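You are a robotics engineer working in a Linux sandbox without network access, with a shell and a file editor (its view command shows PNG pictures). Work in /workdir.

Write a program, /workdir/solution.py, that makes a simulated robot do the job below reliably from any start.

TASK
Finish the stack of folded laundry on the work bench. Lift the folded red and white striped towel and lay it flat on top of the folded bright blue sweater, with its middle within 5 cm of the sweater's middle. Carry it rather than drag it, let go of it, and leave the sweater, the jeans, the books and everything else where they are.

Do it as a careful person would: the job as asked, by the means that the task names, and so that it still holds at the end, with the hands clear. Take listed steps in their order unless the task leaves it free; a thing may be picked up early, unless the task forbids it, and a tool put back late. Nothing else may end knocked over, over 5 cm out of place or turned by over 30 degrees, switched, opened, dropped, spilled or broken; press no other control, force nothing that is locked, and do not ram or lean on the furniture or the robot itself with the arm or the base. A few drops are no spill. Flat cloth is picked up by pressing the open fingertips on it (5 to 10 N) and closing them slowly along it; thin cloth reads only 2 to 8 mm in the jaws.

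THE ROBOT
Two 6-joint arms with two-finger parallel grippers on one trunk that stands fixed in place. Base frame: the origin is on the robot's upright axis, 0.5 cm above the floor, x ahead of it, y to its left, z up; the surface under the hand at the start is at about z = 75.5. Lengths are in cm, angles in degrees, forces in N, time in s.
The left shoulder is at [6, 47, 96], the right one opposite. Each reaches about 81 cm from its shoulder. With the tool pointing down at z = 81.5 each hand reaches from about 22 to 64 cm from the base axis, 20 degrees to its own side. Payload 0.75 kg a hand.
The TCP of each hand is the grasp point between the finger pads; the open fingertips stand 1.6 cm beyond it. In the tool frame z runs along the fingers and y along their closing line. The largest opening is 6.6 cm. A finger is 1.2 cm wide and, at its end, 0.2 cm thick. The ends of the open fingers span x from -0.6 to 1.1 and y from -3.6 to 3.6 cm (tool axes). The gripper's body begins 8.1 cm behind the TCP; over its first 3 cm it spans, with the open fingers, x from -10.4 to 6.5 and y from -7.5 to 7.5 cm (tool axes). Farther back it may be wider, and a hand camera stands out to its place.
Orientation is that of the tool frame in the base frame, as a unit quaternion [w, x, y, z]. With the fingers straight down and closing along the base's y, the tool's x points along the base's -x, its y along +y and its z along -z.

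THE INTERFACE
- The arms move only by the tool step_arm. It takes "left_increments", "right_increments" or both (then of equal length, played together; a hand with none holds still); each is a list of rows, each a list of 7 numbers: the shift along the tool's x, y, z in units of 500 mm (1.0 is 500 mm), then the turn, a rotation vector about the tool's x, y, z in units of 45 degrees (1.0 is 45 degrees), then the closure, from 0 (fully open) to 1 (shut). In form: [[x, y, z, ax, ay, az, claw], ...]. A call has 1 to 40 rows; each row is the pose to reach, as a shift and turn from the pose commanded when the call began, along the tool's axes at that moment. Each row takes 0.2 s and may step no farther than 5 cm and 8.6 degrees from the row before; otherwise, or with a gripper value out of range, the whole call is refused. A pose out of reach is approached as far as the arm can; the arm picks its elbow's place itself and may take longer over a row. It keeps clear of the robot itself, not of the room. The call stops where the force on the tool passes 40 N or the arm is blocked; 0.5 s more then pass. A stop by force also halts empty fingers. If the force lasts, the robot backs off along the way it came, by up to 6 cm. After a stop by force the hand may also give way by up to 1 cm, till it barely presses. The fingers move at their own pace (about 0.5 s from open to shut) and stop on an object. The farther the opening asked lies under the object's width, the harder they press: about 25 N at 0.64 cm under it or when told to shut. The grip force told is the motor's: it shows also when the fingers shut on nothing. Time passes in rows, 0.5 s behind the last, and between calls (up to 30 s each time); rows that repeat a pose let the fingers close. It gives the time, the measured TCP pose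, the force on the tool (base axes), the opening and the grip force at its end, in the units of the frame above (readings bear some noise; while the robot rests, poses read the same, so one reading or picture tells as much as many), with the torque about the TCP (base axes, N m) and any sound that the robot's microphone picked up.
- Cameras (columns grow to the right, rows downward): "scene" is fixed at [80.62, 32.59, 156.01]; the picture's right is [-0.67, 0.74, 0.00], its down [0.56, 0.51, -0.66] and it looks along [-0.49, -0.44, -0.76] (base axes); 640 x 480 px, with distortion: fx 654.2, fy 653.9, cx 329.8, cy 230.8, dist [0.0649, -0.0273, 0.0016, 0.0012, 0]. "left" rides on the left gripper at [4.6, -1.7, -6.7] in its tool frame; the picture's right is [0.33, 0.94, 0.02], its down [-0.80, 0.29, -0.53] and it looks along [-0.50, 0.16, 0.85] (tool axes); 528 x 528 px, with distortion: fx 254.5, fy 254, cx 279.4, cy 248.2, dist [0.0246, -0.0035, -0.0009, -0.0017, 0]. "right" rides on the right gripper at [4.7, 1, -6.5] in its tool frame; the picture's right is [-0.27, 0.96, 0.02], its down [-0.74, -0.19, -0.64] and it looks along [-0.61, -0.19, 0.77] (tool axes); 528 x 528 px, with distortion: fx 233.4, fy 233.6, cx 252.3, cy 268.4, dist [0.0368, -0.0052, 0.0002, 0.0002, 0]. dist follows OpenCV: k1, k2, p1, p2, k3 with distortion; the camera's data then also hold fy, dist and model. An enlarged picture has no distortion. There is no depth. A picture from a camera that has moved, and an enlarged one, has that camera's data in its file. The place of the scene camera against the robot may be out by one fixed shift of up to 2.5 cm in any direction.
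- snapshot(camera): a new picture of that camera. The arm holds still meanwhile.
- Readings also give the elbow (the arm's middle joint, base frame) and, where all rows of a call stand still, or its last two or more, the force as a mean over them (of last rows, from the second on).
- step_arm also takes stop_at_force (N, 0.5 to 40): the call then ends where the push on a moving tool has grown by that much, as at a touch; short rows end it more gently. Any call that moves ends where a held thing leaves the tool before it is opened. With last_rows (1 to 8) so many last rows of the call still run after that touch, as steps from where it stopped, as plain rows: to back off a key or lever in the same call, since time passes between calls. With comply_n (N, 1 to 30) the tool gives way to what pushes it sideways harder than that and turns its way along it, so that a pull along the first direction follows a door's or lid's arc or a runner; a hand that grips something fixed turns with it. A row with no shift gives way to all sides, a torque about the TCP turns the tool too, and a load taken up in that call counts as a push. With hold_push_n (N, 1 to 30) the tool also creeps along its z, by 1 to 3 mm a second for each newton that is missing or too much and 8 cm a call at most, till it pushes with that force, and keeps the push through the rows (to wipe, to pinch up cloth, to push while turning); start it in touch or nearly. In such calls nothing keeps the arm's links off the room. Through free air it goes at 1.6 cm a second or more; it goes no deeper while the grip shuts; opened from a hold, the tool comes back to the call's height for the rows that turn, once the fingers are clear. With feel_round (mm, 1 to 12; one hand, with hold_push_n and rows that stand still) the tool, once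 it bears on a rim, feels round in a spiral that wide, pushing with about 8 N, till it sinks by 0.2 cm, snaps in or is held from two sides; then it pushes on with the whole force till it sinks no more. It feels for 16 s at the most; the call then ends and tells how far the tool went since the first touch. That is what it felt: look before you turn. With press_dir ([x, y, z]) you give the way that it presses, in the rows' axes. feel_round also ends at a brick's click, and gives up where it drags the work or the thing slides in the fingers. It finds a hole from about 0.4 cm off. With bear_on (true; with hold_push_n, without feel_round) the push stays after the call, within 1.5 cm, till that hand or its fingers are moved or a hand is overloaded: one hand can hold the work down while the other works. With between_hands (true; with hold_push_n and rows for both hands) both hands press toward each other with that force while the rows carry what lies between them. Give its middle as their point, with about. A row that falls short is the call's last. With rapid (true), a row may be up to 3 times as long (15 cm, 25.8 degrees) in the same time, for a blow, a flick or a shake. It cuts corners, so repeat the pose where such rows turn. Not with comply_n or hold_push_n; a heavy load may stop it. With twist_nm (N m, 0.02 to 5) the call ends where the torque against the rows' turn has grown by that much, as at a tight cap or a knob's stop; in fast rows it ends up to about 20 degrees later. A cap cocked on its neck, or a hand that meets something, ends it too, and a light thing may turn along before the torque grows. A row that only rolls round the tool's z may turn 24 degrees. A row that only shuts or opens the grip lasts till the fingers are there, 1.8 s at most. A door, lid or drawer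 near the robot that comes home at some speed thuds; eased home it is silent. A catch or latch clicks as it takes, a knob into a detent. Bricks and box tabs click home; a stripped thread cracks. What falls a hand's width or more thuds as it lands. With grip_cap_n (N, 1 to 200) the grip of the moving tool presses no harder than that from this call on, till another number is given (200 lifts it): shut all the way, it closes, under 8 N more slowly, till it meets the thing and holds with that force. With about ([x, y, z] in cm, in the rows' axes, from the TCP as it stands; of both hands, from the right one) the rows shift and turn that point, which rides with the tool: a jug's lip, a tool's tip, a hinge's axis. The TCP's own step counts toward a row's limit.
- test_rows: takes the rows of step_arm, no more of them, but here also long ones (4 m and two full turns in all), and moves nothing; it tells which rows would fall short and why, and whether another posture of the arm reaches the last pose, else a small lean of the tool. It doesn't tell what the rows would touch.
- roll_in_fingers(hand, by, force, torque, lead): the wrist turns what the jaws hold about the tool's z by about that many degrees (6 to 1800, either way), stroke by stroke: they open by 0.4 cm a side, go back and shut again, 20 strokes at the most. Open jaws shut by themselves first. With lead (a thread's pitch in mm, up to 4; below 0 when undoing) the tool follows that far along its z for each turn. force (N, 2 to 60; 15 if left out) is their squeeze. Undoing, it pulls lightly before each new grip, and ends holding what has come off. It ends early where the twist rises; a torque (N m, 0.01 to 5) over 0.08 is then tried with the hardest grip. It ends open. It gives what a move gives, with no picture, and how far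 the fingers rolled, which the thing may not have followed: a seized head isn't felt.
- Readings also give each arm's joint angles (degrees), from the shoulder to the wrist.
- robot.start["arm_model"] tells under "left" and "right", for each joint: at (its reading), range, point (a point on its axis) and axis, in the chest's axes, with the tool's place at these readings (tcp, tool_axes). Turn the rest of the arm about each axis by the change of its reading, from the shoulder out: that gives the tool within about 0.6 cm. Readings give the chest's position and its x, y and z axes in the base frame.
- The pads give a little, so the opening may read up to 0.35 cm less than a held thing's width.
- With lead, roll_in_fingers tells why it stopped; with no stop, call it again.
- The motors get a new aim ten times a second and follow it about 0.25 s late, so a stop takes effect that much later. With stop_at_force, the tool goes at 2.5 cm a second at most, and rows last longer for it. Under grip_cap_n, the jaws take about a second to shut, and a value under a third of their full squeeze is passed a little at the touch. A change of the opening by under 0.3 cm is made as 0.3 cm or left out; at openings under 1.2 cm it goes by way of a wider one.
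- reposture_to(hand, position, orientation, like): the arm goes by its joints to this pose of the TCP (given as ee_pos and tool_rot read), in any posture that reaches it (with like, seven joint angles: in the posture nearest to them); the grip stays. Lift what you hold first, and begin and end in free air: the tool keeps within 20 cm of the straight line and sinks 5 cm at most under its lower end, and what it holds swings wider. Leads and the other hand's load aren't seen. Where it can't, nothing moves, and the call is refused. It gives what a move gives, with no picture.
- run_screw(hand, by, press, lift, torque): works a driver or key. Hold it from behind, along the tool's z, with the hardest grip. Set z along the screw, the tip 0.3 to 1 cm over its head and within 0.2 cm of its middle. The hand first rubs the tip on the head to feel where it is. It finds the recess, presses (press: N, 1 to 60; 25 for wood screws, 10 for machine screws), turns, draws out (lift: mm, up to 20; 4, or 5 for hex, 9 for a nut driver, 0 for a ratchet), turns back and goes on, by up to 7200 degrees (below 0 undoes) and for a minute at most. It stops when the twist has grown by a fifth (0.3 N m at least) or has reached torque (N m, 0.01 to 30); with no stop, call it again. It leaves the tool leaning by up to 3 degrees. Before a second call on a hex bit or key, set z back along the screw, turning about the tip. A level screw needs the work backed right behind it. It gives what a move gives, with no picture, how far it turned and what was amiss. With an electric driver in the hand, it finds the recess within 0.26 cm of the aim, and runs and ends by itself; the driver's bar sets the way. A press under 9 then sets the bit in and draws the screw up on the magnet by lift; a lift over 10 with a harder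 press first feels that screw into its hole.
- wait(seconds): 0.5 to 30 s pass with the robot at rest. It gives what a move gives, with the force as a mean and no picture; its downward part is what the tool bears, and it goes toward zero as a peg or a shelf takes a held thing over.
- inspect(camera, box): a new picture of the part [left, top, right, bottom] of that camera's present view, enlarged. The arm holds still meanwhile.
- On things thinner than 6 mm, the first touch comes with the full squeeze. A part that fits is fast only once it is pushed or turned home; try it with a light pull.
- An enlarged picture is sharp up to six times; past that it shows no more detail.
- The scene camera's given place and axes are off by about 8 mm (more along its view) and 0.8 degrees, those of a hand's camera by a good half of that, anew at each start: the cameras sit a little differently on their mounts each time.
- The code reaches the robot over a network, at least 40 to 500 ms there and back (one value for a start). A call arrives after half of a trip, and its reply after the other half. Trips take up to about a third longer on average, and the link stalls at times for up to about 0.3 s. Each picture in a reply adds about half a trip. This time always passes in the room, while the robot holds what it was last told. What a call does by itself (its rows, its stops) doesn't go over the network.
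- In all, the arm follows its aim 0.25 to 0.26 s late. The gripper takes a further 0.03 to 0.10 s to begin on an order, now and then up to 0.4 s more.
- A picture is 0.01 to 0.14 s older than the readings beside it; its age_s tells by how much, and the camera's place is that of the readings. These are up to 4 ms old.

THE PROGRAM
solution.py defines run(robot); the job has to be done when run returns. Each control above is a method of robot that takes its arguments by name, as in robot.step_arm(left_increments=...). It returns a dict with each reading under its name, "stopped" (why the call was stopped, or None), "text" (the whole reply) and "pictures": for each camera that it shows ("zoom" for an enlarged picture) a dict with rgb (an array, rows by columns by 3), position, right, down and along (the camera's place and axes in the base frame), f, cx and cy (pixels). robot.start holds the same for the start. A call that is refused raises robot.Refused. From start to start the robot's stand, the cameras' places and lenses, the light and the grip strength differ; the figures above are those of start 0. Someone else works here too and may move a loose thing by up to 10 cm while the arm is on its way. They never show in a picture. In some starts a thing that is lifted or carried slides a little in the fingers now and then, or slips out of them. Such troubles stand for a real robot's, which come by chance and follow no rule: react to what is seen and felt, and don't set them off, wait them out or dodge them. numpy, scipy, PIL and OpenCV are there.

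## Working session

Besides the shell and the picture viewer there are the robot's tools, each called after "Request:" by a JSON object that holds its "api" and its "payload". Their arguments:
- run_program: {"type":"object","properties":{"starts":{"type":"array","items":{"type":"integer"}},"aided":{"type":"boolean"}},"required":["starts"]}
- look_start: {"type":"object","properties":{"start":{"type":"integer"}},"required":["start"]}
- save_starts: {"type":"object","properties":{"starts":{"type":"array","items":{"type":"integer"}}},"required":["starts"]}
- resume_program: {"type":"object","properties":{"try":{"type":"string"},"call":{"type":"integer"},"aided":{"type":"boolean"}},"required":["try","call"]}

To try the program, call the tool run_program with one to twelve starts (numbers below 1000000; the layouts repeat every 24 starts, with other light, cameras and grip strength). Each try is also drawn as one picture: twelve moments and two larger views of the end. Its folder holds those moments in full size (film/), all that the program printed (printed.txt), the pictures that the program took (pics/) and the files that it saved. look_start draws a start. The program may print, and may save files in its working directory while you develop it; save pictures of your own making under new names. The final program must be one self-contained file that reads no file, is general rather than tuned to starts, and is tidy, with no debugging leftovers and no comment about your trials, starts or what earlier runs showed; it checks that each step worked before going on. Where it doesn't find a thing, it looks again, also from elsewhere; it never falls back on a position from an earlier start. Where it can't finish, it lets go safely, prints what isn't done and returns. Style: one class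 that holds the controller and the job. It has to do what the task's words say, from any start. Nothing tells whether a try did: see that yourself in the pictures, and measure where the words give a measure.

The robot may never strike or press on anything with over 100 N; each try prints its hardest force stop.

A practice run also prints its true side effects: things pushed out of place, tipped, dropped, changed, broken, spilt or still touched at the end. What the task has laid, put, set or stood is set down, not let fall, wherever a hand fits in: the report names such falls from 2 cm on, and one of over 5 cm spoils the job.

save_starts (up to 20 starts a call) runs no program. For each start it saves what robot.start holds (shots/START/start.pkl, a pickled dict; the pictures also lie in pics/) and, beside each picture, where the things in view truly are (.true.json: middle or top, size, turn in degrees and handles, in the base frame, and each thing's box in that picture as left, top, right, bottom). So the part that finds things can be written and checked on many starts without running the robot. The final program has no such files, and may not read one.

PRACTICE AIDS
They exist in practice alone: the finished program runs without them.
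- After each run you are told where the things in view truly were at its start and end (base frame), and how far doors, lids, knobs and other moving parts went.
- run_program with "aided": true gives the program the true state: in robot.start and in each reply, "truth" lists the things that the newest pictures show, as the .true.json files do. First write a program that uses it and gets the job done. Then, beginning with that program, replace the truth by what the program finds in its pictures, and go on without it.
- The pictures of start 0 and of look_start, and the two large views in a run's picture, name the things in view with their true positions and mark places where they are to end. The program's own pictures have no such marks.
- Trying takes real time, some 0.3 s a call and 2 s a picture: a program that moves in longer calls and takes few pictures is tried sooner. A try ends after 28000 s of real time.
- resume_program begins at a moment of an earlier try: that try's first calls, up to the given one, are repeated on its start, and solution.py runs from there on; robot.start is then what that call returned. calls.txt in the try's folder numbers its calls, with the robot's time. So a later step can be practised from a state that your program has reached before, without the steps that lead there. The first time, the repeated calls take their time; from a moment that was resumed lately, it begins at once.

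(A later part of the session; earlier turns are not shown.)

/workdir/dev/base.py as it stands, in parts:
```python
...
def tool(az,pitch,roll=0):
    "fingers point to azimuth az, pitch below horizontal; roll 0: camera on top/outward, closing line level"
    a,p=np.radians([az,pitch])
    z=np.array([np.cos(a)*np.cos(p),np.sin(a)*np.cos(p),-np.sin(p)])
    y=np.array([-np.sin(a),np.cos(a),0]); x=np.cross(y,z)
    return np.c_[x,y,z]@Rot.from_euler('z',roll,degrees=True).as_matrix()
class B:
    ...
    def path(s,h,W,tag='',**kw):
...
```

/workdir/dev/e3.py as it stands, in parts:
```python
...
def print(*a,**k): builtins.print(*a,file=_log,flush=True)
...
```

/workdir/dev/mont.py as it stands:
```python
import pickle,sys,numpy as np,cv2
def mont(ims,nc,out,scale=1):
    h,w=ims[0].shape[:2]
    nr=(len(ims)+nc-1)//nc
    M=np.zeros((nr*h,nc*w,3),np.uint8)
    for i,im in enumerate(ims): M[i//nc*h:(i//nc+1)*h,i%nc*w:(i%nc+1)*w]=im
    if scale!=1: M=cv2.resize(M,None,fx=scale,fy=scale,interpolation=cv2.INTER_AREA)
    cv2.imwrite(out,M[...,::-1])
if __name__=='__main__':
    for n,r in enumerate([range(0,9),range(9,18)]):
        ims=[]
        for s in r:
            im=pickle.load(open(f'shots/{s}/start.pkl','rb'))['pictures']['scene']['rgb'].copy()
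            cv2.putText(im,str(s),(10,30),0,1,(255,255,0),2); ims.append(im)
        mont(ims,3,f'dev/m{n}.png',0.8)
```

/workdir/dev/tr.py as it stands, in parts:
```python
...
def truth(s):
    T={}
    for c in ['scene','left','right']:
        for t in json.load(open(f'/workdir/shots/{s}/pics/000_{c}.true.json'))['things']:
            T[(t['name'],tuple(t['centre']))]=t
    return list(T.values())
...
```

```bash
cd /workdir; for d in runs/008_*; do echo $d; grep -E 'MOVED|^rel|stopped' $d/log.txt | sed -E 's/ pos .*\] (stopped)/ \1/' | cut -c1-200; done
```

```text
runs/008_start0
MOVED 20.6 book [51.0, -17.6, 77.0] -12.0 [50.9, -18.2, 86.0] 169.0 0
MOVED 20.6 book [50.9, -18.2, 86.0] 169.0 [51.0, -17.6, 83.0] -12.0 0
MOVED 20.6 book [51.0, -17.6, 77.0] -12.0 [50.9, -18.2, 86.0] 169.0 0
MOVED 20.6 book [50.9, -18.2, 86.0] 169.0 [51.0, -17.6, 83.0] -12.0 0
MOVED 23.4 book [51.0, -17.6, 77.0] -12.0 [50.9, -18.2, 86.0] 169.0 0
MOVED 23.4 book [50.9, -18.2, 86.0] 169.0 [51.0, -17.6, 83.0] -12.0 0
MOVED 23.4 book [51.0, -17.6, 77.0] -12.0 [50.9, -18.2, 86.0] 169.0 0
MOVED 23.4 book [50.9, -18.2, 86.0] 169.0 [51.0, -17.6, 83.0] -12.0 0
rel [ 1.35 -0.59  8.14]
MOVED 25.9 book [51.0, -17.6, 77.0] -12.0 [50.9, -18.2, 86.0] 169.0 0
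MOVED 25.9 book [50.9, -18.2, 86.0] 169.0 [51.0, -17.6, 83.0] -12.0 0
MOVED 25.9 book [51.0, -17.6, 77.0] -12.0 [50.9, -18.2, 86.0] 169.0 0
MOVED 25.9 book [50.9, -18.2, 86.0] 169.0 [51.0, -17.6, 83.0] -12.0 0
MOVED 28.4 book [51.0, -17.6, 77.0] -12.0 [50.9, -18.2, 86.0] 169.0 0
MOVED 28.4 book [50.9, -18.2, 86.0] 169.0 [51.0, -17.6, 83.0] -12.0 0
MOVED 28.4 book [51.0, -17.6, 77.0] -12.0 [50.9, -18.2, 86.0] 169.0 0
MOVED 28.4 book [50.9, -18.2, 86.0] 169.0 [51.0, -17.6, 83.0] -12.0 0
MOVED 28.4 book [51.0, -17.6, 77.0] -12.0 [50.9, -18.2, 86.0] 169.0 0
MOVED 28.4 book [50.9, -18.2, 86.0] 169.0 [51.0, -17.6, 83.0] -12.0 0
MOVED 30.8 book [51.0, -17.6, 77.0] -12.0 [50.9, -18.2, 86.0] 169.0 0
MOVED 30.8 book [50.9, -18.2, 86.0] 169.0 [51.0, -17.6, 83.0] -12.0 0
MOVED 30.8 book [51.0, -17.6, 77.0] -12.0 [50.9, -18.2, 86.0] 169.0 0
MOVED 30.8 book [50.9, -18.2, 86.0] 169.0 [51.0, -17.6, 83.0] -12.0 0
MOVED 32.7 book [51.0, -17.6, 77.0] -12.0 [50.9, -18.2, 86.0] 169.0 0
MOVED 32.7 book [50.9, -18.2, 86.0] 169.0 [51.0, -17.6, 83.0] -12.0 0
MOVED 34.6 book [51.0, -17.6, 77.0] -12.0 [50.9, -18.2, 86.0] 169.0 0
MOVED 34.6 book [50.9, -18.2, 86.0] 169.0 [51.0, -17.6, 83.0] -12.0 0
MOVED 34.6 book [51.0, -17.6, 77.0] -12.0 [50.9, -18.2, 86.0] 169.0 0
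MOVED 34.6 book [50.9, -18.2, 86.0] 169.0 [51.0, -17.6, 83.0] -12.0 0
MOVED 36.9 book [51.0, -17.6, 77.0] -12.0 [50.9, -18.2, 86.0] 169.0 0
MOVED 36.9 book [50.9, -18.2, 86.0] 169.0 [51.0, -17.6, 83.0] -12.0 0
MOVED 36.9 book [51.0, -17.6, 77.0] -12.0 [50.9, -18.2, 86.0] 169.0 0
MOVED 36.9 book [50.9, -18.2, 86.0] 169.0 [51.0, -17.6, 83.0] -12.0 0
MOVED 38.4 book [51.0, -17.6, 77.0] -12.0 [50.9, -18.2, 86.0] 169.0 0
MOVED 38.4 book [50.9, -18.2, 86.0] 169.0 [51.0, -17.6, 83.0] -12.0 0
MOVED 40.9 book [51.0, -17.6, 77.0] -12.0 [50.9, -18.2, 86.0] 169.0 0
MOVED 40.9 book [50.9, -18.2, 86.0] 169.0 [51.0, -17.6, 83.0] -12.0 0
MOVED 40.9 book [51.0, -17.6, 77.0] -12.0 [50.9, -18.2, 86.0] 169.0 0
MOVED 40.9 book [50.9, -18.2, 86.0] 169.0 [51.0, -17.6, 83.0] -12.0 0
MOVED 40.9 book [51.0, -17.6, 77.0] -12.0 [50.9, -18.2, 86.0] 169.0 0
MOVED 40.9 book [50.9, -18.2, 86.0] 169.0 [51.0, -17.6, 83.0] -12.0 0
runs/008_start1
MOVED 21.2 book [50.7, -8.5, 76.8] 2.0 [50.7, -9.7, 85.9] -172.0 1
MOVED 21.2 book [50.7, -9.7, 85.9] -172.0 [50.7, -8.5, 82.8] 2.0 0
MOVED 21.2 book [50.7, -8.5, 76.8] 2.0 [50.7, -9.7, 85.9] -172.0 1
MOVED 21.2 book [50.7, -9.7, 85.9] -172.0 [50.7, -8.5, 82.8] 2.0 0
MOVED 24.1 book [50.7, -8.5, 76.8] 2.0 [50.7, -9.8, 85.8] -173.0 0
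MOVED 24.1 book [50.7, -9.8, 85.8] -173.0 [50.7, -8.5, 82.8] 2.0 0
MOVED 24.1 book [50.7, -8.5, 76.8] 2.0 [50.7, -9.8, 85.8] -173.0 0
MOVED 24.1 book [50.7, -9.8, 85.8] -173.0 [50.7, -8.5, 82.8] 2.0 0
rel [1.18 0.67 8.93]
MOVED 26.6 book [50.7, -8.5, 82.8] 2.0 [50.7, -9.8, 85.8] -173.0 0
MOVED 26.6 book [50.7, -9.8, 85.8] -173.0 [50.7, -8.5, 79.8] -178.0 0
MOVED 26.6 book [50.7, -8.5, 82.8] 2.0 [50.7, -9.8, 85.8] -173.0 0
MOVED 26.6 book [50.7, -9.8, 85.8] -173.0 [50.7, -8.5, 79.8] -178.0 0
MOVED 29.2 book [50.7, -8.5, 82.8] 2.0 [50.7, -9.8, 85.8] -173.0 0
MOVED 29.2 book [50.7, -9.8, 85.8] -173.0 [50.7, -8.5, 79.8] -178.0 0
MOVED 29.2 book [50.7, -8.5, 82.8] 2.0 [50.7, -9.8, 85.8] -173.0 0
MOVED 29.2 book [50.7, -9.8, 85.8] -173.0 [50.7, -8.5, 79.8] -178.0 0
MOVED 29.2 book [50.7, -8.5, 82.8] 2.0 [50.7, -9.8, 85.8] -173.0 0
MOVED 29.2 book [50.7, -9.8, 85.8] -173.0 [50.7, -8.5, 79.8] -178.0 0
MOVED 31.6 book [50.7, -8.5, 79.8] -178.0 [50.7, -9.8, 85.8] -173.0 0
MOVED 31.6 book [50.7, -9.8, 85.8] -173.0 [50.7, -8.5, 76.8] 2.0 0
MOVED 31.6 book [50.7, -8.5, 79.8] -178.0 [50.7, -9.8, 85.8] -173.0 0
MOVED 31.6 book [50.7, -9.8, 85.8] -173.0 [50.7, -8.5, 76.8] 2.0 0
MOVED 34.1 book [50.7, -8.5, 79.8] -178.0 [50.7, -9.8, 85.8] -173.0 0
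MOVED 34.1 book [50.7, -9.8, 85.8] -173.0 [50.7, -8.5, 76.8] 2.0 0
MOVED 36.0 book [50.7, -8.5, 79.8] -178.0 [50.7, -9.8, 85.8] -173.0 0
MOVED 36.0 book [50.7, -9.8, 85.8] -173.0 [50.7, -8.5, 76.8] 2.0 0
MOVED 36.0 book [50.7, -8.5, 79.8] -178.0 [50.7, -9.8, 85.8] -173.0 0
MOVED 36.0 book [50.7, -9.8, 85.8] -173.0 [50.7, -8.5, 76.8] 2.0 0
MOVED 38.5 book [50.7, -8.5, 79.8] -178.0 [50.7, -9.8, 85.8] -173.0 0
MOVED 38.5 book [50.7, -9.8, 85.8] -173.0 [50.7, -8.5, 76.8] 2.0 0
MOVED 38.5 book [50.7, -8.5, 79.8] -178.0 [50.7, -9.8, 85.8] -173.0 0
MOVED 38.5 book [50.7, -9.8, 85.8] -173.0 [50.7, -8.5, 76.8] 2.0 0
MOVED 40.1 book [50.7, -8.5, 82.8] 2.0 [50.7, -9.8, 85.8] -173.0 0
MOVED 40.1 book [50.7, -9.8, 85.8] -173.0 [50.7, -8.5, 79.8] -178.0 0
MOVED 42.8 book [50.7, -8.5, 79.8] -178.0 [50.7, -9.8, 85.8] -173.0 0
MOVED 42.8 book [50.7, -9.8, 85.8] -173.0 [50.7, -8.5, 82.8] 2.0 0
MOVED 42.8 book [50.7, -8.5, 79.8] -178.0 [50.7, -9.8, 85.8] -173.0 0
MOVED 42.8 book [50.7, -9.8, 85.8] -173.0 [50.7, -8.5, 82.8] 2.0 0
MOVED 42.8 book [50.7, -8.5, 79.8] -178.0 [50.7, -9.8, 85.8] -173.0 0
MOVED 42.8 book [50.7, -9.8, 85.8] -173.0 [50.7, -8.5, 82.8] 2.0 0
runs/008_start11
MOVED 23.6 book [47.1, -20.7, 76.5] -7.0 [47.1, -21.4, 85.5] 175.0 0
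MOVED 23.6 book [47.1, -21.4, 85.5] 175.0 [47.2, -20.7, 82.5] -7.0 0
MOVED 23.6 book [47.1, -20.7, 76.5] -7.0 [47.1, -21.4, 85.5] 175.0 0
MOVED 23.6 book [47.1, -21.4, 85.5] 175.0 [47.2, -20.7, 82.5] -7.0 0
MOVED 27.0 book [47.1, -20.7, 76.5] -7.0 [47.1, -21.4, 85.5] 175.0 0
MOVED 27.0 book [47.1, -21.4, 85.5] 175.0 [47.2, -20.7, 82.5] -7.0 0
MOVED 27.0 book [47.1, -20.7, 76.5] -7.0 [47.1, -21.4, 85.5] 175.0 0
MOVED 27.0 book [47.1, -21.4, 85.5] 175.0 [47.2, -20.7, 82.5] -7.0 0
rel [0.31 0.62 8.1 ]
MOVED 30.0 book [47.1, -20.7, 76.5] -7.0 [47.1, -21.4, 85.5] 175.0 0
MOVED 30.0 book [47.1, -21.4, 85.5] 175.0 [47.2, -20.7, 82.5] -7.0 0
MOVED 30.0 book [47.1, -20.7, 76.5] -7.0 [47.1, -21.4, 85.5] 175.0 0
MOVED 30.0 book [47.1, -21.4, 85.5] 175.0 [47.2, -20.7, 82.5] -7.0 0
MOVED 33.0 book [47.1, -20.7, 76.5] -7.0 [47.1, -21.4, 85.5] 175.0 0
MOVED 33.0 book [47.1, -21.4, 85.5] 175.0 [47.2, -20.7, 82.5] -7.0 0
MOVED 33.0 book [47.1, -20.7, 76.5] -7.0 [47.1, -21.4, 85.5] 175.0 0
MOVED 33.0 book [47.1, -21.4, 85.5] 175.0 [47.2, -20.7, 82.5] -7.0 0
MOVED 33.0 book [47.1, -20.7, 76.5] -7.0 [47.1, -21.4, 85.5] 175.0 0
MOVED 33.0 book [47.1, -21.4, 85.5] 175.0 [47.2, -20.7, 82.5] -7.0 0
MOVED 36.1 book [47.1, -20.7, 76.5] -7.0 [47.1, -21.4, 85.5] 175.0 0
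MOVED 36.1 book [47.1, -21.4, 85.5] 175.0 [47.2, -20.7, 82.5] -7.0 0
MOVED 36.1 book [47.1, -20.7, 76.5] -7.0 [47.1, -21.4, 85.5] 175.0 0
MOVED 36.1 book [47.1, -21.4, 85.5] 175.0 [47.2, -20.7, 82.5] -7.0 0
MOVED 38.4 book [47.1, -20.7, 76.5] -7.0 [47.1, -21.4, 85.5] 175.0 0
MOVED 38.4 book [47.1, -21.4, 85.5] 175.0 [47.2, -20.7, 82.5] -7.0 0
MOVED 40.6 book [47.1, -20.7, 76.5] -7.0 [47.1, -21.4, 85.5] 175.0 0
MOVED 40.6 book [47.1, -21.4, 85.5] 175.0 [47.2, -20.7, 82.5] -7.0 0
MOVED 40.6 book [47.1, -20.7, 76.5] -7.0 [47.1, -21.4, 85.5] 175.0 0
MOVED 40.6 book [47.1, -21.4, 85.5] 175.0 [47.2, -20.7, 82.5] -7.0 0
MOVED 43.4 book [47.1, -20.7, 76.5] -7.0 [47.1, -21.4, 85.5] 175.0 0
MOVED 43.4 book [47.1, -21.4, 85.5] 175.0 [47.2, -20.7, 82.5] -7.0 0
MOVED 43.4 book [47.1, -20.7, 76.5] -7.0 [47.1, -21.4, 85.5] 175.0 0
MOVED 43.4 book [47.1, -21.4, 85.5] 175.0 [47.2, -20.7, 82.5] -7.0 0
MOVED 45.4 book [47.1, -20.7, 76.5] -7.0 [47.1, -21.4, 85.5] 175.0 0
MOVED 45.4 book [47.1, -21.4, 85.5] 175.0 [47.2, -20.7, 82.5] -7.0 0
MOVED 47.9 book [47.1, -20.7, 76.5] -7.0 [47.1, -21.4, 85.5] 175.0 0
MOVED 47.9 book [47.1, -21.4, 85.5] 175.0 [47.2, -20.7, 82.5] -7.0 0
MOVED 47.9 book [47.1, -20.7, 76.5] -7.0 [47.1, -21.4, 85.5] 175.0 0
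MOVED 47.9 book [47.1, -21.4, 85.5] 175.0 [47.2, -20.7, 82.5] -7.0 0
MOVED 47.9 book [47.1, -20.7, 76.5] -7.0 [47.1, -21.4, 85.5] 175.0 0
MOVED 47.9 book [47.1, -21.4, 85.5] 175.0 [47.2, -20.7, 82.5] -7.0 0
runs/008_start12
MOVED 19.7 book [62.8, 62.2, 77.6] 52.0 [63.2, 61.8, 86.6] -124.0 0
MOVED 19.7 book [63.2, 61.8, 86.6] -124.0 [62.8, 62.2, 83.6] 53.0 0
MOVED 19.7 book [62.8, 62.2, 77.6] 52.0 [63.2, 61.8, 86.6] -124.0 0
MOVED 19.7 book [63.2, 61.8, 86.6] -124.0 [62.8, 62.2, 83.6] 53.0 0
MOVED 21.6 book [62.8, 62.2, 77.6] 52.0 [63.2, 61.8, 86.6] -124.0 0
MOVED 21.6 book [63.2, 61.8, 86.6] -124.0 [62.8, 62.2, 83.6] 53.0 0
MOVED 21.6 book [62.8, 62.2, 77.6] 52.0 [63.2, 61.8, 86.6] -124.0 0
MOVED 21.6 book [63.2, 61.8, 86.6] -124.0 [62.8, 62.2, 83.6] 53.0 0
rel [-2.11 -0.32  9.76]
MOVED 23.9 book [62.8, 62.2, 77.6] 52.0 [63.2, 61.8, 86.6] -124.0 0
MOVED 23.9 book [63.2, 61.8, 86.6] -124.0 [62.8, 62.2, 83.6] 53.0 0
MOVED 23.9 book [62.8, 62.2, 77.6] 52.0 [63.2, 61.8, 86.6] -124.0 0
MOVED 23.9 book [63.2, 61.8, 86.6] -124.0 [62.8, 62.2, 83.6] 53.0 0
MOVED 26.1 book [62.8, 62.2, 77.6] 52.0 [63.2, 61.8, 86.6] -124.0 0
MOVED 26.1 book [63.2, 61.8, 86.6] -124.0 [62.8, 62.2, 83.6] 53.0 0
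MOVED 26.1 book [62.8, 62.2, 77.6] 52.0 [63.2, 61.8, 86.6] -124.0 0
MOVED 26.1 book [63.2, 61.8, 86.6] -124.0 [62.8, 62.2, 83.6] 53.0 0
MOVED 26.1 book [62.8, 62.2, 77.6] 52.0 [63.2, 61.8, 86.6] -124.0 0
MOVED 26.1 book [63.2, 61.8, 86.6] -124.0 [62.8, 62.2, 83.6] 53.0 0
MOVED 28.1 book [62.8, 62.2, 83.6] 53.0 [63.2, 61.8, 86.6] -124.0 0
MOVED 28.1 book [63.2, 61.8, 86.6] -124.0 [62.8, 62.2, 80.6] -127.0 0
MOVED 28.1 book [62.8, 62.2, 83.6] 53.0 [63.2, 61.8, 86.6] -124.0 0
MOVED 28.1 book [63.2, 61.8, 86.6] -124.0 [62.8, 62.2, 80.6] -127.0 0
MOVED 29.8 book [62.8, 62.2, 83.6] 53.0 [63.2, 61.8, 86.6] -124.0 0
MOVED 29.8 book [63.2, 61.8, 86.6] -124.0 [62.8, 62.2, 80.6] -127.0 0
MOVED 32.0 book [62.8, 62.2, 83.6] 53.0 [63.2, 61.8, 86.6] -124.0 0
MOVED 32.0 book [63.2, 61.8, 86.6] -124.0 [62.8, 62.2, 80.6] -127.0 0
MOVED 32.0 book [62.8, 62.2, 83.6] 53.0 [63.2, 61.8, 86.6] -124.0 0
MOVED 32.0 book [63.2, 61.8, 86.6] -124.0 [62.8, 62.2, 80.6] -127.0 0
MOVED 34.1 book [62.8, 62.2, 83.6] 53.0 [63.2, 61.8, 86.6] -124.0 0
MOVED 34.1 book [63.2, 61.8, 86.6] -124.0 [62.8, 62.2, 80.6] -127.0 0
MOVED 34.1 book [62.8, 62.2, 83.6] 53.0 [63.2, 61.8, 86.6] -124.0 0
MOVED 34.1 book [63.2, 61.8, 86.6] -124.0 [62.8, 62.2, 80.6] -127.0 0
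MOVED 35.4 book [62.8, 62.2, 77.6] 52.0 [63.2, 61.8, 86.6] -124.0 0
MOVED 35.4 book [63.2, 61.8, 86.6] -124.0 [62.8, 62.2, 83.6] 53.0 0
MOVED 37.8 book [62.8, 62.2, 83.6] 53.0 [63.2, 61.8, 86.6] -124.0 0
MOVED 37.8 book [63.2, 61.8, 86.6] -124.0 [62.8, 62.2, 83.6] 53.0 0
MOVED 37.8 book [62.8, 62.2, 83.6] 53.0 [63.2, 61.8, 86.6] -124.0 0
MOVED 37.8 book [63.2, 61.8, 86.6] -124.0 [62.8, 62.2, 83.6] 53.0 0
MOVED 37.8 book [62.8, 62.2, 83.6] 53.0 [63.2, 61.8, 86.6] -124.0 0
MOVED 37.8 book [63.2, 61.8, 86.6] -124.0 [62.8, 62.2, 83.6] 53.0 0
runs/008_start2
MOVED 18.5 book [50.2, -7.2, 76.9] -9.0 [50.0, -8.2, 85.9] 169.0 0
MOVED 18.5 book [50.0, -8.2, 85.9] 169.0 [50.2, -7.2, 82.9] -9.0 0
MOVED 18.5 book [50.2, -7.2, 76.9] -9.0 [50.0, -8.2, 85.9] 169.0 0
MOVED 18.5 book [50.0, -8.2, 85.9] 169.0 [50.2, -7.2, 82.9] -9.0 0
MOVED 21.2 book [50.2, -7.2, 76.9] -9.0 [50.0, -8.2, 85.9] 169.0 0
MOVED 21.2 book [50.0, -8.2, 85.9] 169.0 [50.2, -7.2, 82.9] -9.0 0
MOVED 21.2 book [50.2, -7.2, 76.9] -9.0 [50.0, -8.2, 85.9] 169.0 0
MOVED 21.2 book [50.0, -8.2, 85.9] 169.0 [50.2, -7.2, 82.9] -9.0 0
rel [3.53 0.93 8.23]
MOVED 23.6 book [50.2, -7.2, 82.9] -9.0 [50.0, -8.2, 85.9] 169.0 0
MOVED 23.6 book [50.0, -8.2, 85.9] 169.0 [50.2, -7.2, 79.9] 171.0 0
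MOVED 23.6 book [50.2, -7.2, 82.9] -9.0 [50.0, -8.2, 85.9] 169.0 0
MOVED 23.6 book [50.0, -8.2, 85.9] 169.0 [50.2, -7.2, 79.9] 171.0 0
MOVED 31.8 book [50.2, -7.2, 79.9] 171.0 [50.0, -8.2, 85.9] 169.0 0
MOVED 31.8 book [50.0, -8.2, 85.9] 169.0 [50.2, -7.2, 82.9] -9.0 0
MOVED 31.8 book [50.2, -7.2, 79.9] 171.0 [50.0, -8.2, 85.9] 169.0 0
MOVED 37.8 book [50.0, -8.2, 85.9] 169.0 [50.2, -7.2, 82.9] -9.0 0
MOVED 37.8 book [50.2, -7.2, 82.9] -9.0 [50.0, -8.2, 85.9] 169.0 0
MOVED 37.8 book [50.0, -8.2, 85.9] 169.0 [50.2, -7.2, 82.9] -9.0 0
MOVED 37.8 book [50.2, -7.2, 79.9] 171.0 [50.0, -8.2, 85.9] 169.0 0
MOVED 37.8 book [50.0, -8.2, 85.9] 169.0 [50.2, -7.2, 82.9] -9.0 0
runs/008_start23
rel [ 4.83 -0.58  9.38]
runs/008_start3
rel [ 0.9  -0.69  7.3 ]
runs/008_start4
MOVED 18.6 folded tea towel [44.3, -12.3, 89.1] -96.0 [44.6, -13.0, 89.1] -95.0 0
rel [-3.44 -1.59  8.92]
runs/008_start5
rel [-0.07 -0.4   7.67]
runs/008_start6
rel [-2.12 -1.6  10.27]
runs/008_start7
MOVED 16.5 folded tea towel [54.7, -22.9, 89.6] 119.0 [55.1, -23.5, 89.6] 121.0 0
MOVED 16.5 book [53.9, -23.3, 78.3] 7.0 [54.3, -24.0, 87.3] -171.0 0
MOVED 16.5 book [54.3, -24.0, 87.3] -171.0 [53.9, -23.3, 84.3] 7.0 0
MOVED 16.5 book [53.9, -23.3, 78.3] 7.0 [54.3, -24.0, 87.3] -171.0 0
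MOVED 16.5 book [54.3, -24.0, 87.3] -171.0 [53.9, -23.3, 84.3] 7.0 0
MOVED 20.0 book [53.9, -23.3, 78.3] 7.0 [54.4, -24.4, 87.3] -170.0 0
MOVED 20.0 book [54.4, -24.4, 87.3] -170.0 [53.9, -23.3, 84.3] 7.0 0
MOVED 20.0 book [53.9, -23.3, 78.3] 7.0 [54.4, -24.4, 87.3] -170.0 0
MOVED 20.0 book [54.4, -24.4, 87.3] -170.0 [53.9, -23.3, 84.3] 7.0 0
MOVED 21.9 book [53.9, -23.3, 78.3] 7.0 [54.4, -24.4, 87.3] -170.0 0
MOVED 21.9 book [54.4, -24.4, 87.3] -170.0 [53.9, -23.3, 84.3] 7.0 0
MOVED 21.9 book [53.9, -23.3, 78.3] 7.0 [54.4, -24.4, 87.3] -170.0 0
MOVED 21.9 book [54.4, -24.4, 87.3] -170.0 [53.9, -23.3, 84.3] 7.0 0
rel [ 1.25 -1.01  8.67]
MOVED 24.2 book [53.9, -23.3, 84.3] 7.0 [54.4, -24.4, 87.3] -170.0 0
MOVED 24.2 book [54.4, -24.4, 87.3] -170.0 [53.9, -23.3, 81.3] -173.0 0
MOVED 24.2 book [53.9, -23.3, 84.3] 7.0 [54.4, -24.4, 87.3] -170.0 0
MOVED 24.2 book [54.4, -24.4, 87.3] -170.0 [53.9, -23.3, 81.3] -173.0 0
MOVED 26.5 book [53.9, -23.3, 84.3] 7.0 [54.4, -24.4, 87.3] -170.0 0
MOVED 26.5 book [54.4, -24.4, 87.3] -170.0 [53.9, -23.3, 81.3] -173.0 0
MOVED 26.5 book [53.9, -23.3, 84.3] 7.0 [54.4, -24.4, 87.3] -170.0 0
MOVED 26.5 book [54.4, -24.4, 87.3] -170.0 [53.9, -23.3, 81.3] -173.0 0
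MOVED 26.5 book [53.9, -23.3, 84.3] 7.0 [54.4, -24.4, 87.3] -170.0 0
MOVED 26.5 book [54.4, -24.4, 87.3] -170.0 [53.9, -23.3, 81.3] -173.0 0
MOVED 28.6 book [53.9, -23.3, 81.3] -173.0 [54.4, -24.4, 87.3] -170.0 0
MOVED 28.6 book [54.4, -24.4, 87.3] -170.0 [53.9, -23.3, 78.3] 7.0 0
MOVED 28.6 book [53.9, -23.3, 81.3] -173.0 [54.4, -24.4, 87.3] -170.0 0
MOVED 28.6 book [54.4, -24.4, 87.3] -170.0 [53.9, -23.3, 78.3] 7.0 0
MOVED 30.3 book [53.9, -23.3, 81.3] -173.0 [54.4, -24.4, 87.3] -170.0 0
MOVED 30.3 book [54.4, -24.4, 87.3] -170.0 [53.9, -23.3, 78.3] 7.0 0
MOVED 32.3 book [53.9, -23.3, 81.3] -173.0 [54.4, -24.4, 87.3] -170.0 0
MOVED 32.3 book [54.4, -24.4, 87.3] -170.0 [53.9, -23.3, 78.3] 7.0 0
MOVED 32.3 book [53.9, -23.3, 81.3] -173.0 [54.4, -24.4, 87.3] -170.0 0
MOVED 32.3 book [54.4, -24.4, 87.3] -170.0 [53.9, -23.3, 78.3] 7.0 0
MOVED 34.4 book [53.9, -23.3, 81.3] -173.0 [54.4, -24.4, 87.3] -170.0 0
MOVED 34.4 book [54.4, -24.4, 87.3] -170.0 [53.9, -23.3, 78.3] 7.0 0
MOVED 34.4 book [53.9, -23.3, 81.3] -173.0 [54.4, -24.4, 87.3] -170.0 0
MOVED 34.4 book [54.4, -24.4, 87.3] -170.0 [53.9, -23.3, 78.3] 7.0 0
runs/008_start9
rel [ 2.98 -1.27  9.1 ]
```

```bash
cd /workdir
python - <<'E'
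import pickle
for s in [0,4,9,2,5]:
    r=pickle.load(open(f'runs/008_start{s}/rec.pkl','rb'))['rec']
    print(s,[(x['tag'],x['T']['folded tea towel']['centre'][1:],x['T']['folded tea towel']['tilt']) for x in r if x['tag'] in('lower','open','out','end') and x['cam']=='left'])
print(r[0]['o'].keys())
import sys; sys.path.insert(0,'dev')
from mont import *
ims=[]
for s in [0,7,12]:
    r=pickle.load(open(f'runs/008_start{s}/rec.pkl','rb'))['rec']
    ims+=[cv2.rotate(x['o']['pictures']['left']['rgb'],cv2.ROTATE_90_CLOCKWISE) for x in r if x['cam']=='left' and x['tag'] in('over','A','B','pre1','pre2')]
mont(ims,5,'dev/v.png',.58)
E
```

```text
0 [('lower', [11.4, 87.5], 13), ('open', [11.1, 85.8], 5), ('out', [15.0, 86.3], 8), ('end', [15.8, 85.2], 0)]
4 [('lower', [15.8, 88.9], 12), ('open', [15.3, 86.8], 7), ('out', [19.7, 87.5], 13), ('end', [20.2, 86.0], 0)]
9 [('lower', [18.3, 88.1], 9), ('open', [17.7, 85.5], 5), ('out', [22.5, 86.4], 11), ('end', [23.0, 84.9], 0)]
2 [('lower', [21.0, 86.9], 14), ('open', [20.9, 85.5], 4), ('out', [21.0, 85.0], 0), ('end', [21.0, 85.0], 0)]
5 [('lower', [26.0, 88.9], 12), ('open', [25.5, 87.4], 7), ('out', [25.9, 86.5], 0), ('end', [25.9, 86.5], 0)]
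dict_keys(['stopped', 'text', 'taken', 'truth', 'pictures'])
```

View /workdir/dev/v.png

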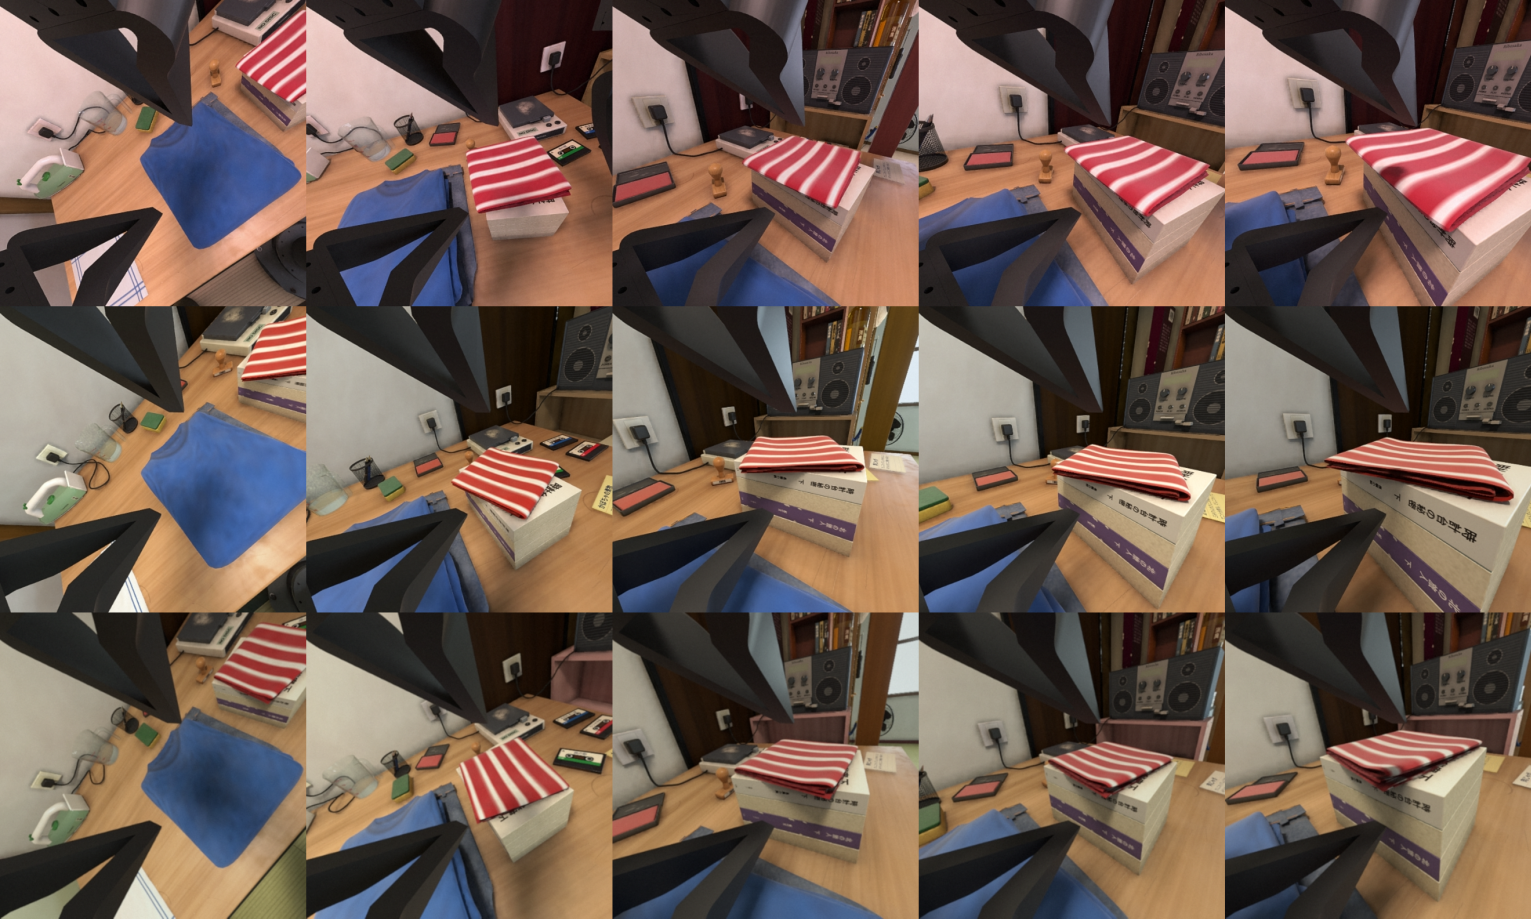

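```bash
cd /workdir; cat > dev/seg.py <<'E'
import numpy as np,cv2,pickle,glob,sys
sys.path.insert(0,'/workdir/dev')
from mont import mont
def disc(r): r=max(1,int(round(r))); return cv2.getStructuringElement(cv2.MORPH_ELLIPSE,(2*r+1,2*r+1))
def morph(m,op,r): return cv2.morphologyEx(m.astype(np.uint8),op,disc(r))>0
def undist(c):
    K=np.array([[c['f'],0,c['cx']],[0,c.get('fy',c['f']),c['cy']],[0,0,1.]]); H,W=c['rgb'].shape[:2]
    mx,my=cv2.initUndistortRectifyMap(K,np.array(c.get('dist',np.zeros(5)),float),None,K,(W,H),cv2.CV_32FC1)
    return cv2.remap(c['rgb'],mx,my,cv2.INTER_LINEAR,borderMode=cv2.BORDER_REPLICATE),K,(mx<1)|(my<1)|(mx>W-2)|(my>H-2)
def logs(rgb): return np.log(cv2.GaussianBlur(rgb.astype(np.float32),(0,0),.7)+8).transpose(2,0,1)
def stripes(rgb,px):
    r,g,b=logs(rgb)
    hue=(r-g>.55)&(r-g>1.6*(g-b))
    k=disc(.9*px)
    ridge=(cv2.morphologyEx(g,cv2.MORPH_TOPHAT,k)>.45)&(cv2.morphologyEx(r-g,cv2.MORPH_BLACKHAT,k)>.35)
    red=hue&(r>cv2.dilate(r,disc(2*px))-.75)
    white=ridge&~red&morph(red,cv2.MORPH_CLOSE,1.0*px)
    body=morph(morph(white,cv2.MORPH_CLOSE,2.2*px)&morph(red|white,cv2.MORPH_CLOSE,2),cv2.MORPH_OPEN,.8*px)
    n,lab,st,_=cv2.connectedComponentsWithStats(body.astype(np.uint8))
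    if n<2: return None
    core=lab==1+np.argmax(st[1:,4])
    if core.sum()<12*px*px or not (core&red).any(): return None
    a0,b0,r0=[np.median(x[core&red]) for x in (r-g,g-b,r)]
    like=(r-g>.68*a0)&(abs(g-b-b0)<.25)&(r>r0-.65)
    m=morph(morph(like|white|core,cv2.MORPH_CLOSE,1.5)&morph(core,cv2.MORPH_DILATE,3.5*px),cv2.MORPH_OPEN,.2*px)
    n,lab=cv2.connectedComponents(m.astype(np.uint8))
    return lab==np.bincount(lab[core&m]).argmax()
def blue(rgb,px):
    r,g,b=logs(rgb)
    m=morph((b-r>.42)&(b-g>.12),cv2.MORPH_OPEN,max(2,.5*px))
    n,lab,st,_=cv2.connectedComponentsWithStats(m.astype(np.uint8))
    if n<2: return None
    core=lab==1+np.argmax(st[1:,4])
    m=morph((b-r>.6*np.median((b-r)[core]))&core,cv2.MORPH_OPEN,max(2,.5*px))
    return m
def show(c,tp,sp):
    rgb,K,out=undist(c); im=rgb.copy()
    for f,p,col in((stripes,tp,(0,255,0)),(blue,sp,(255,255,0))):
        m=f(rgb,c['f']/np.linalg.norm(np.array(p)-c['position']))
        if m is not None: cv2.drawContours(im,cv2.findContours(m.astype(np.uint8),0,1)[0],-1,col,2)
    return im
if __name__=='__main__':
    from tr import truth
    ims=[]
    if sys.argv[1]=='s':
      for s in range(40):
        T={t['name']:t for t in truth(s)}
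        ims.append(show(pickle.load(open(f'shots/{s}/start.pkl','rb'))['pictures']['scene'],T['folded tea towel']['centre'],T['folded sweater']['centre']))
      mont(ims,7,'dev/v.png',.35)
    else:
      for d in sorted(glob.glob('runs/008_*')):
        for x in pickle.load(open(d+'/rec.pkl','rb'))['rec']:
            if x['cam']=='left' and x['tag'] in sys.argv[2:]: ims.append(cv2.rotate(show(x['o']['pictures']['left'],x['T']['folded tea towel']['centre'],x['T']['folded sweater']['centre']),cv2.ROTATE_90_CLOCKWISE)[130:480,130:])
      mont(ims,6,'dev/v.png',.62)
E
python dev/seg.py s
```

```text
(no output)
```

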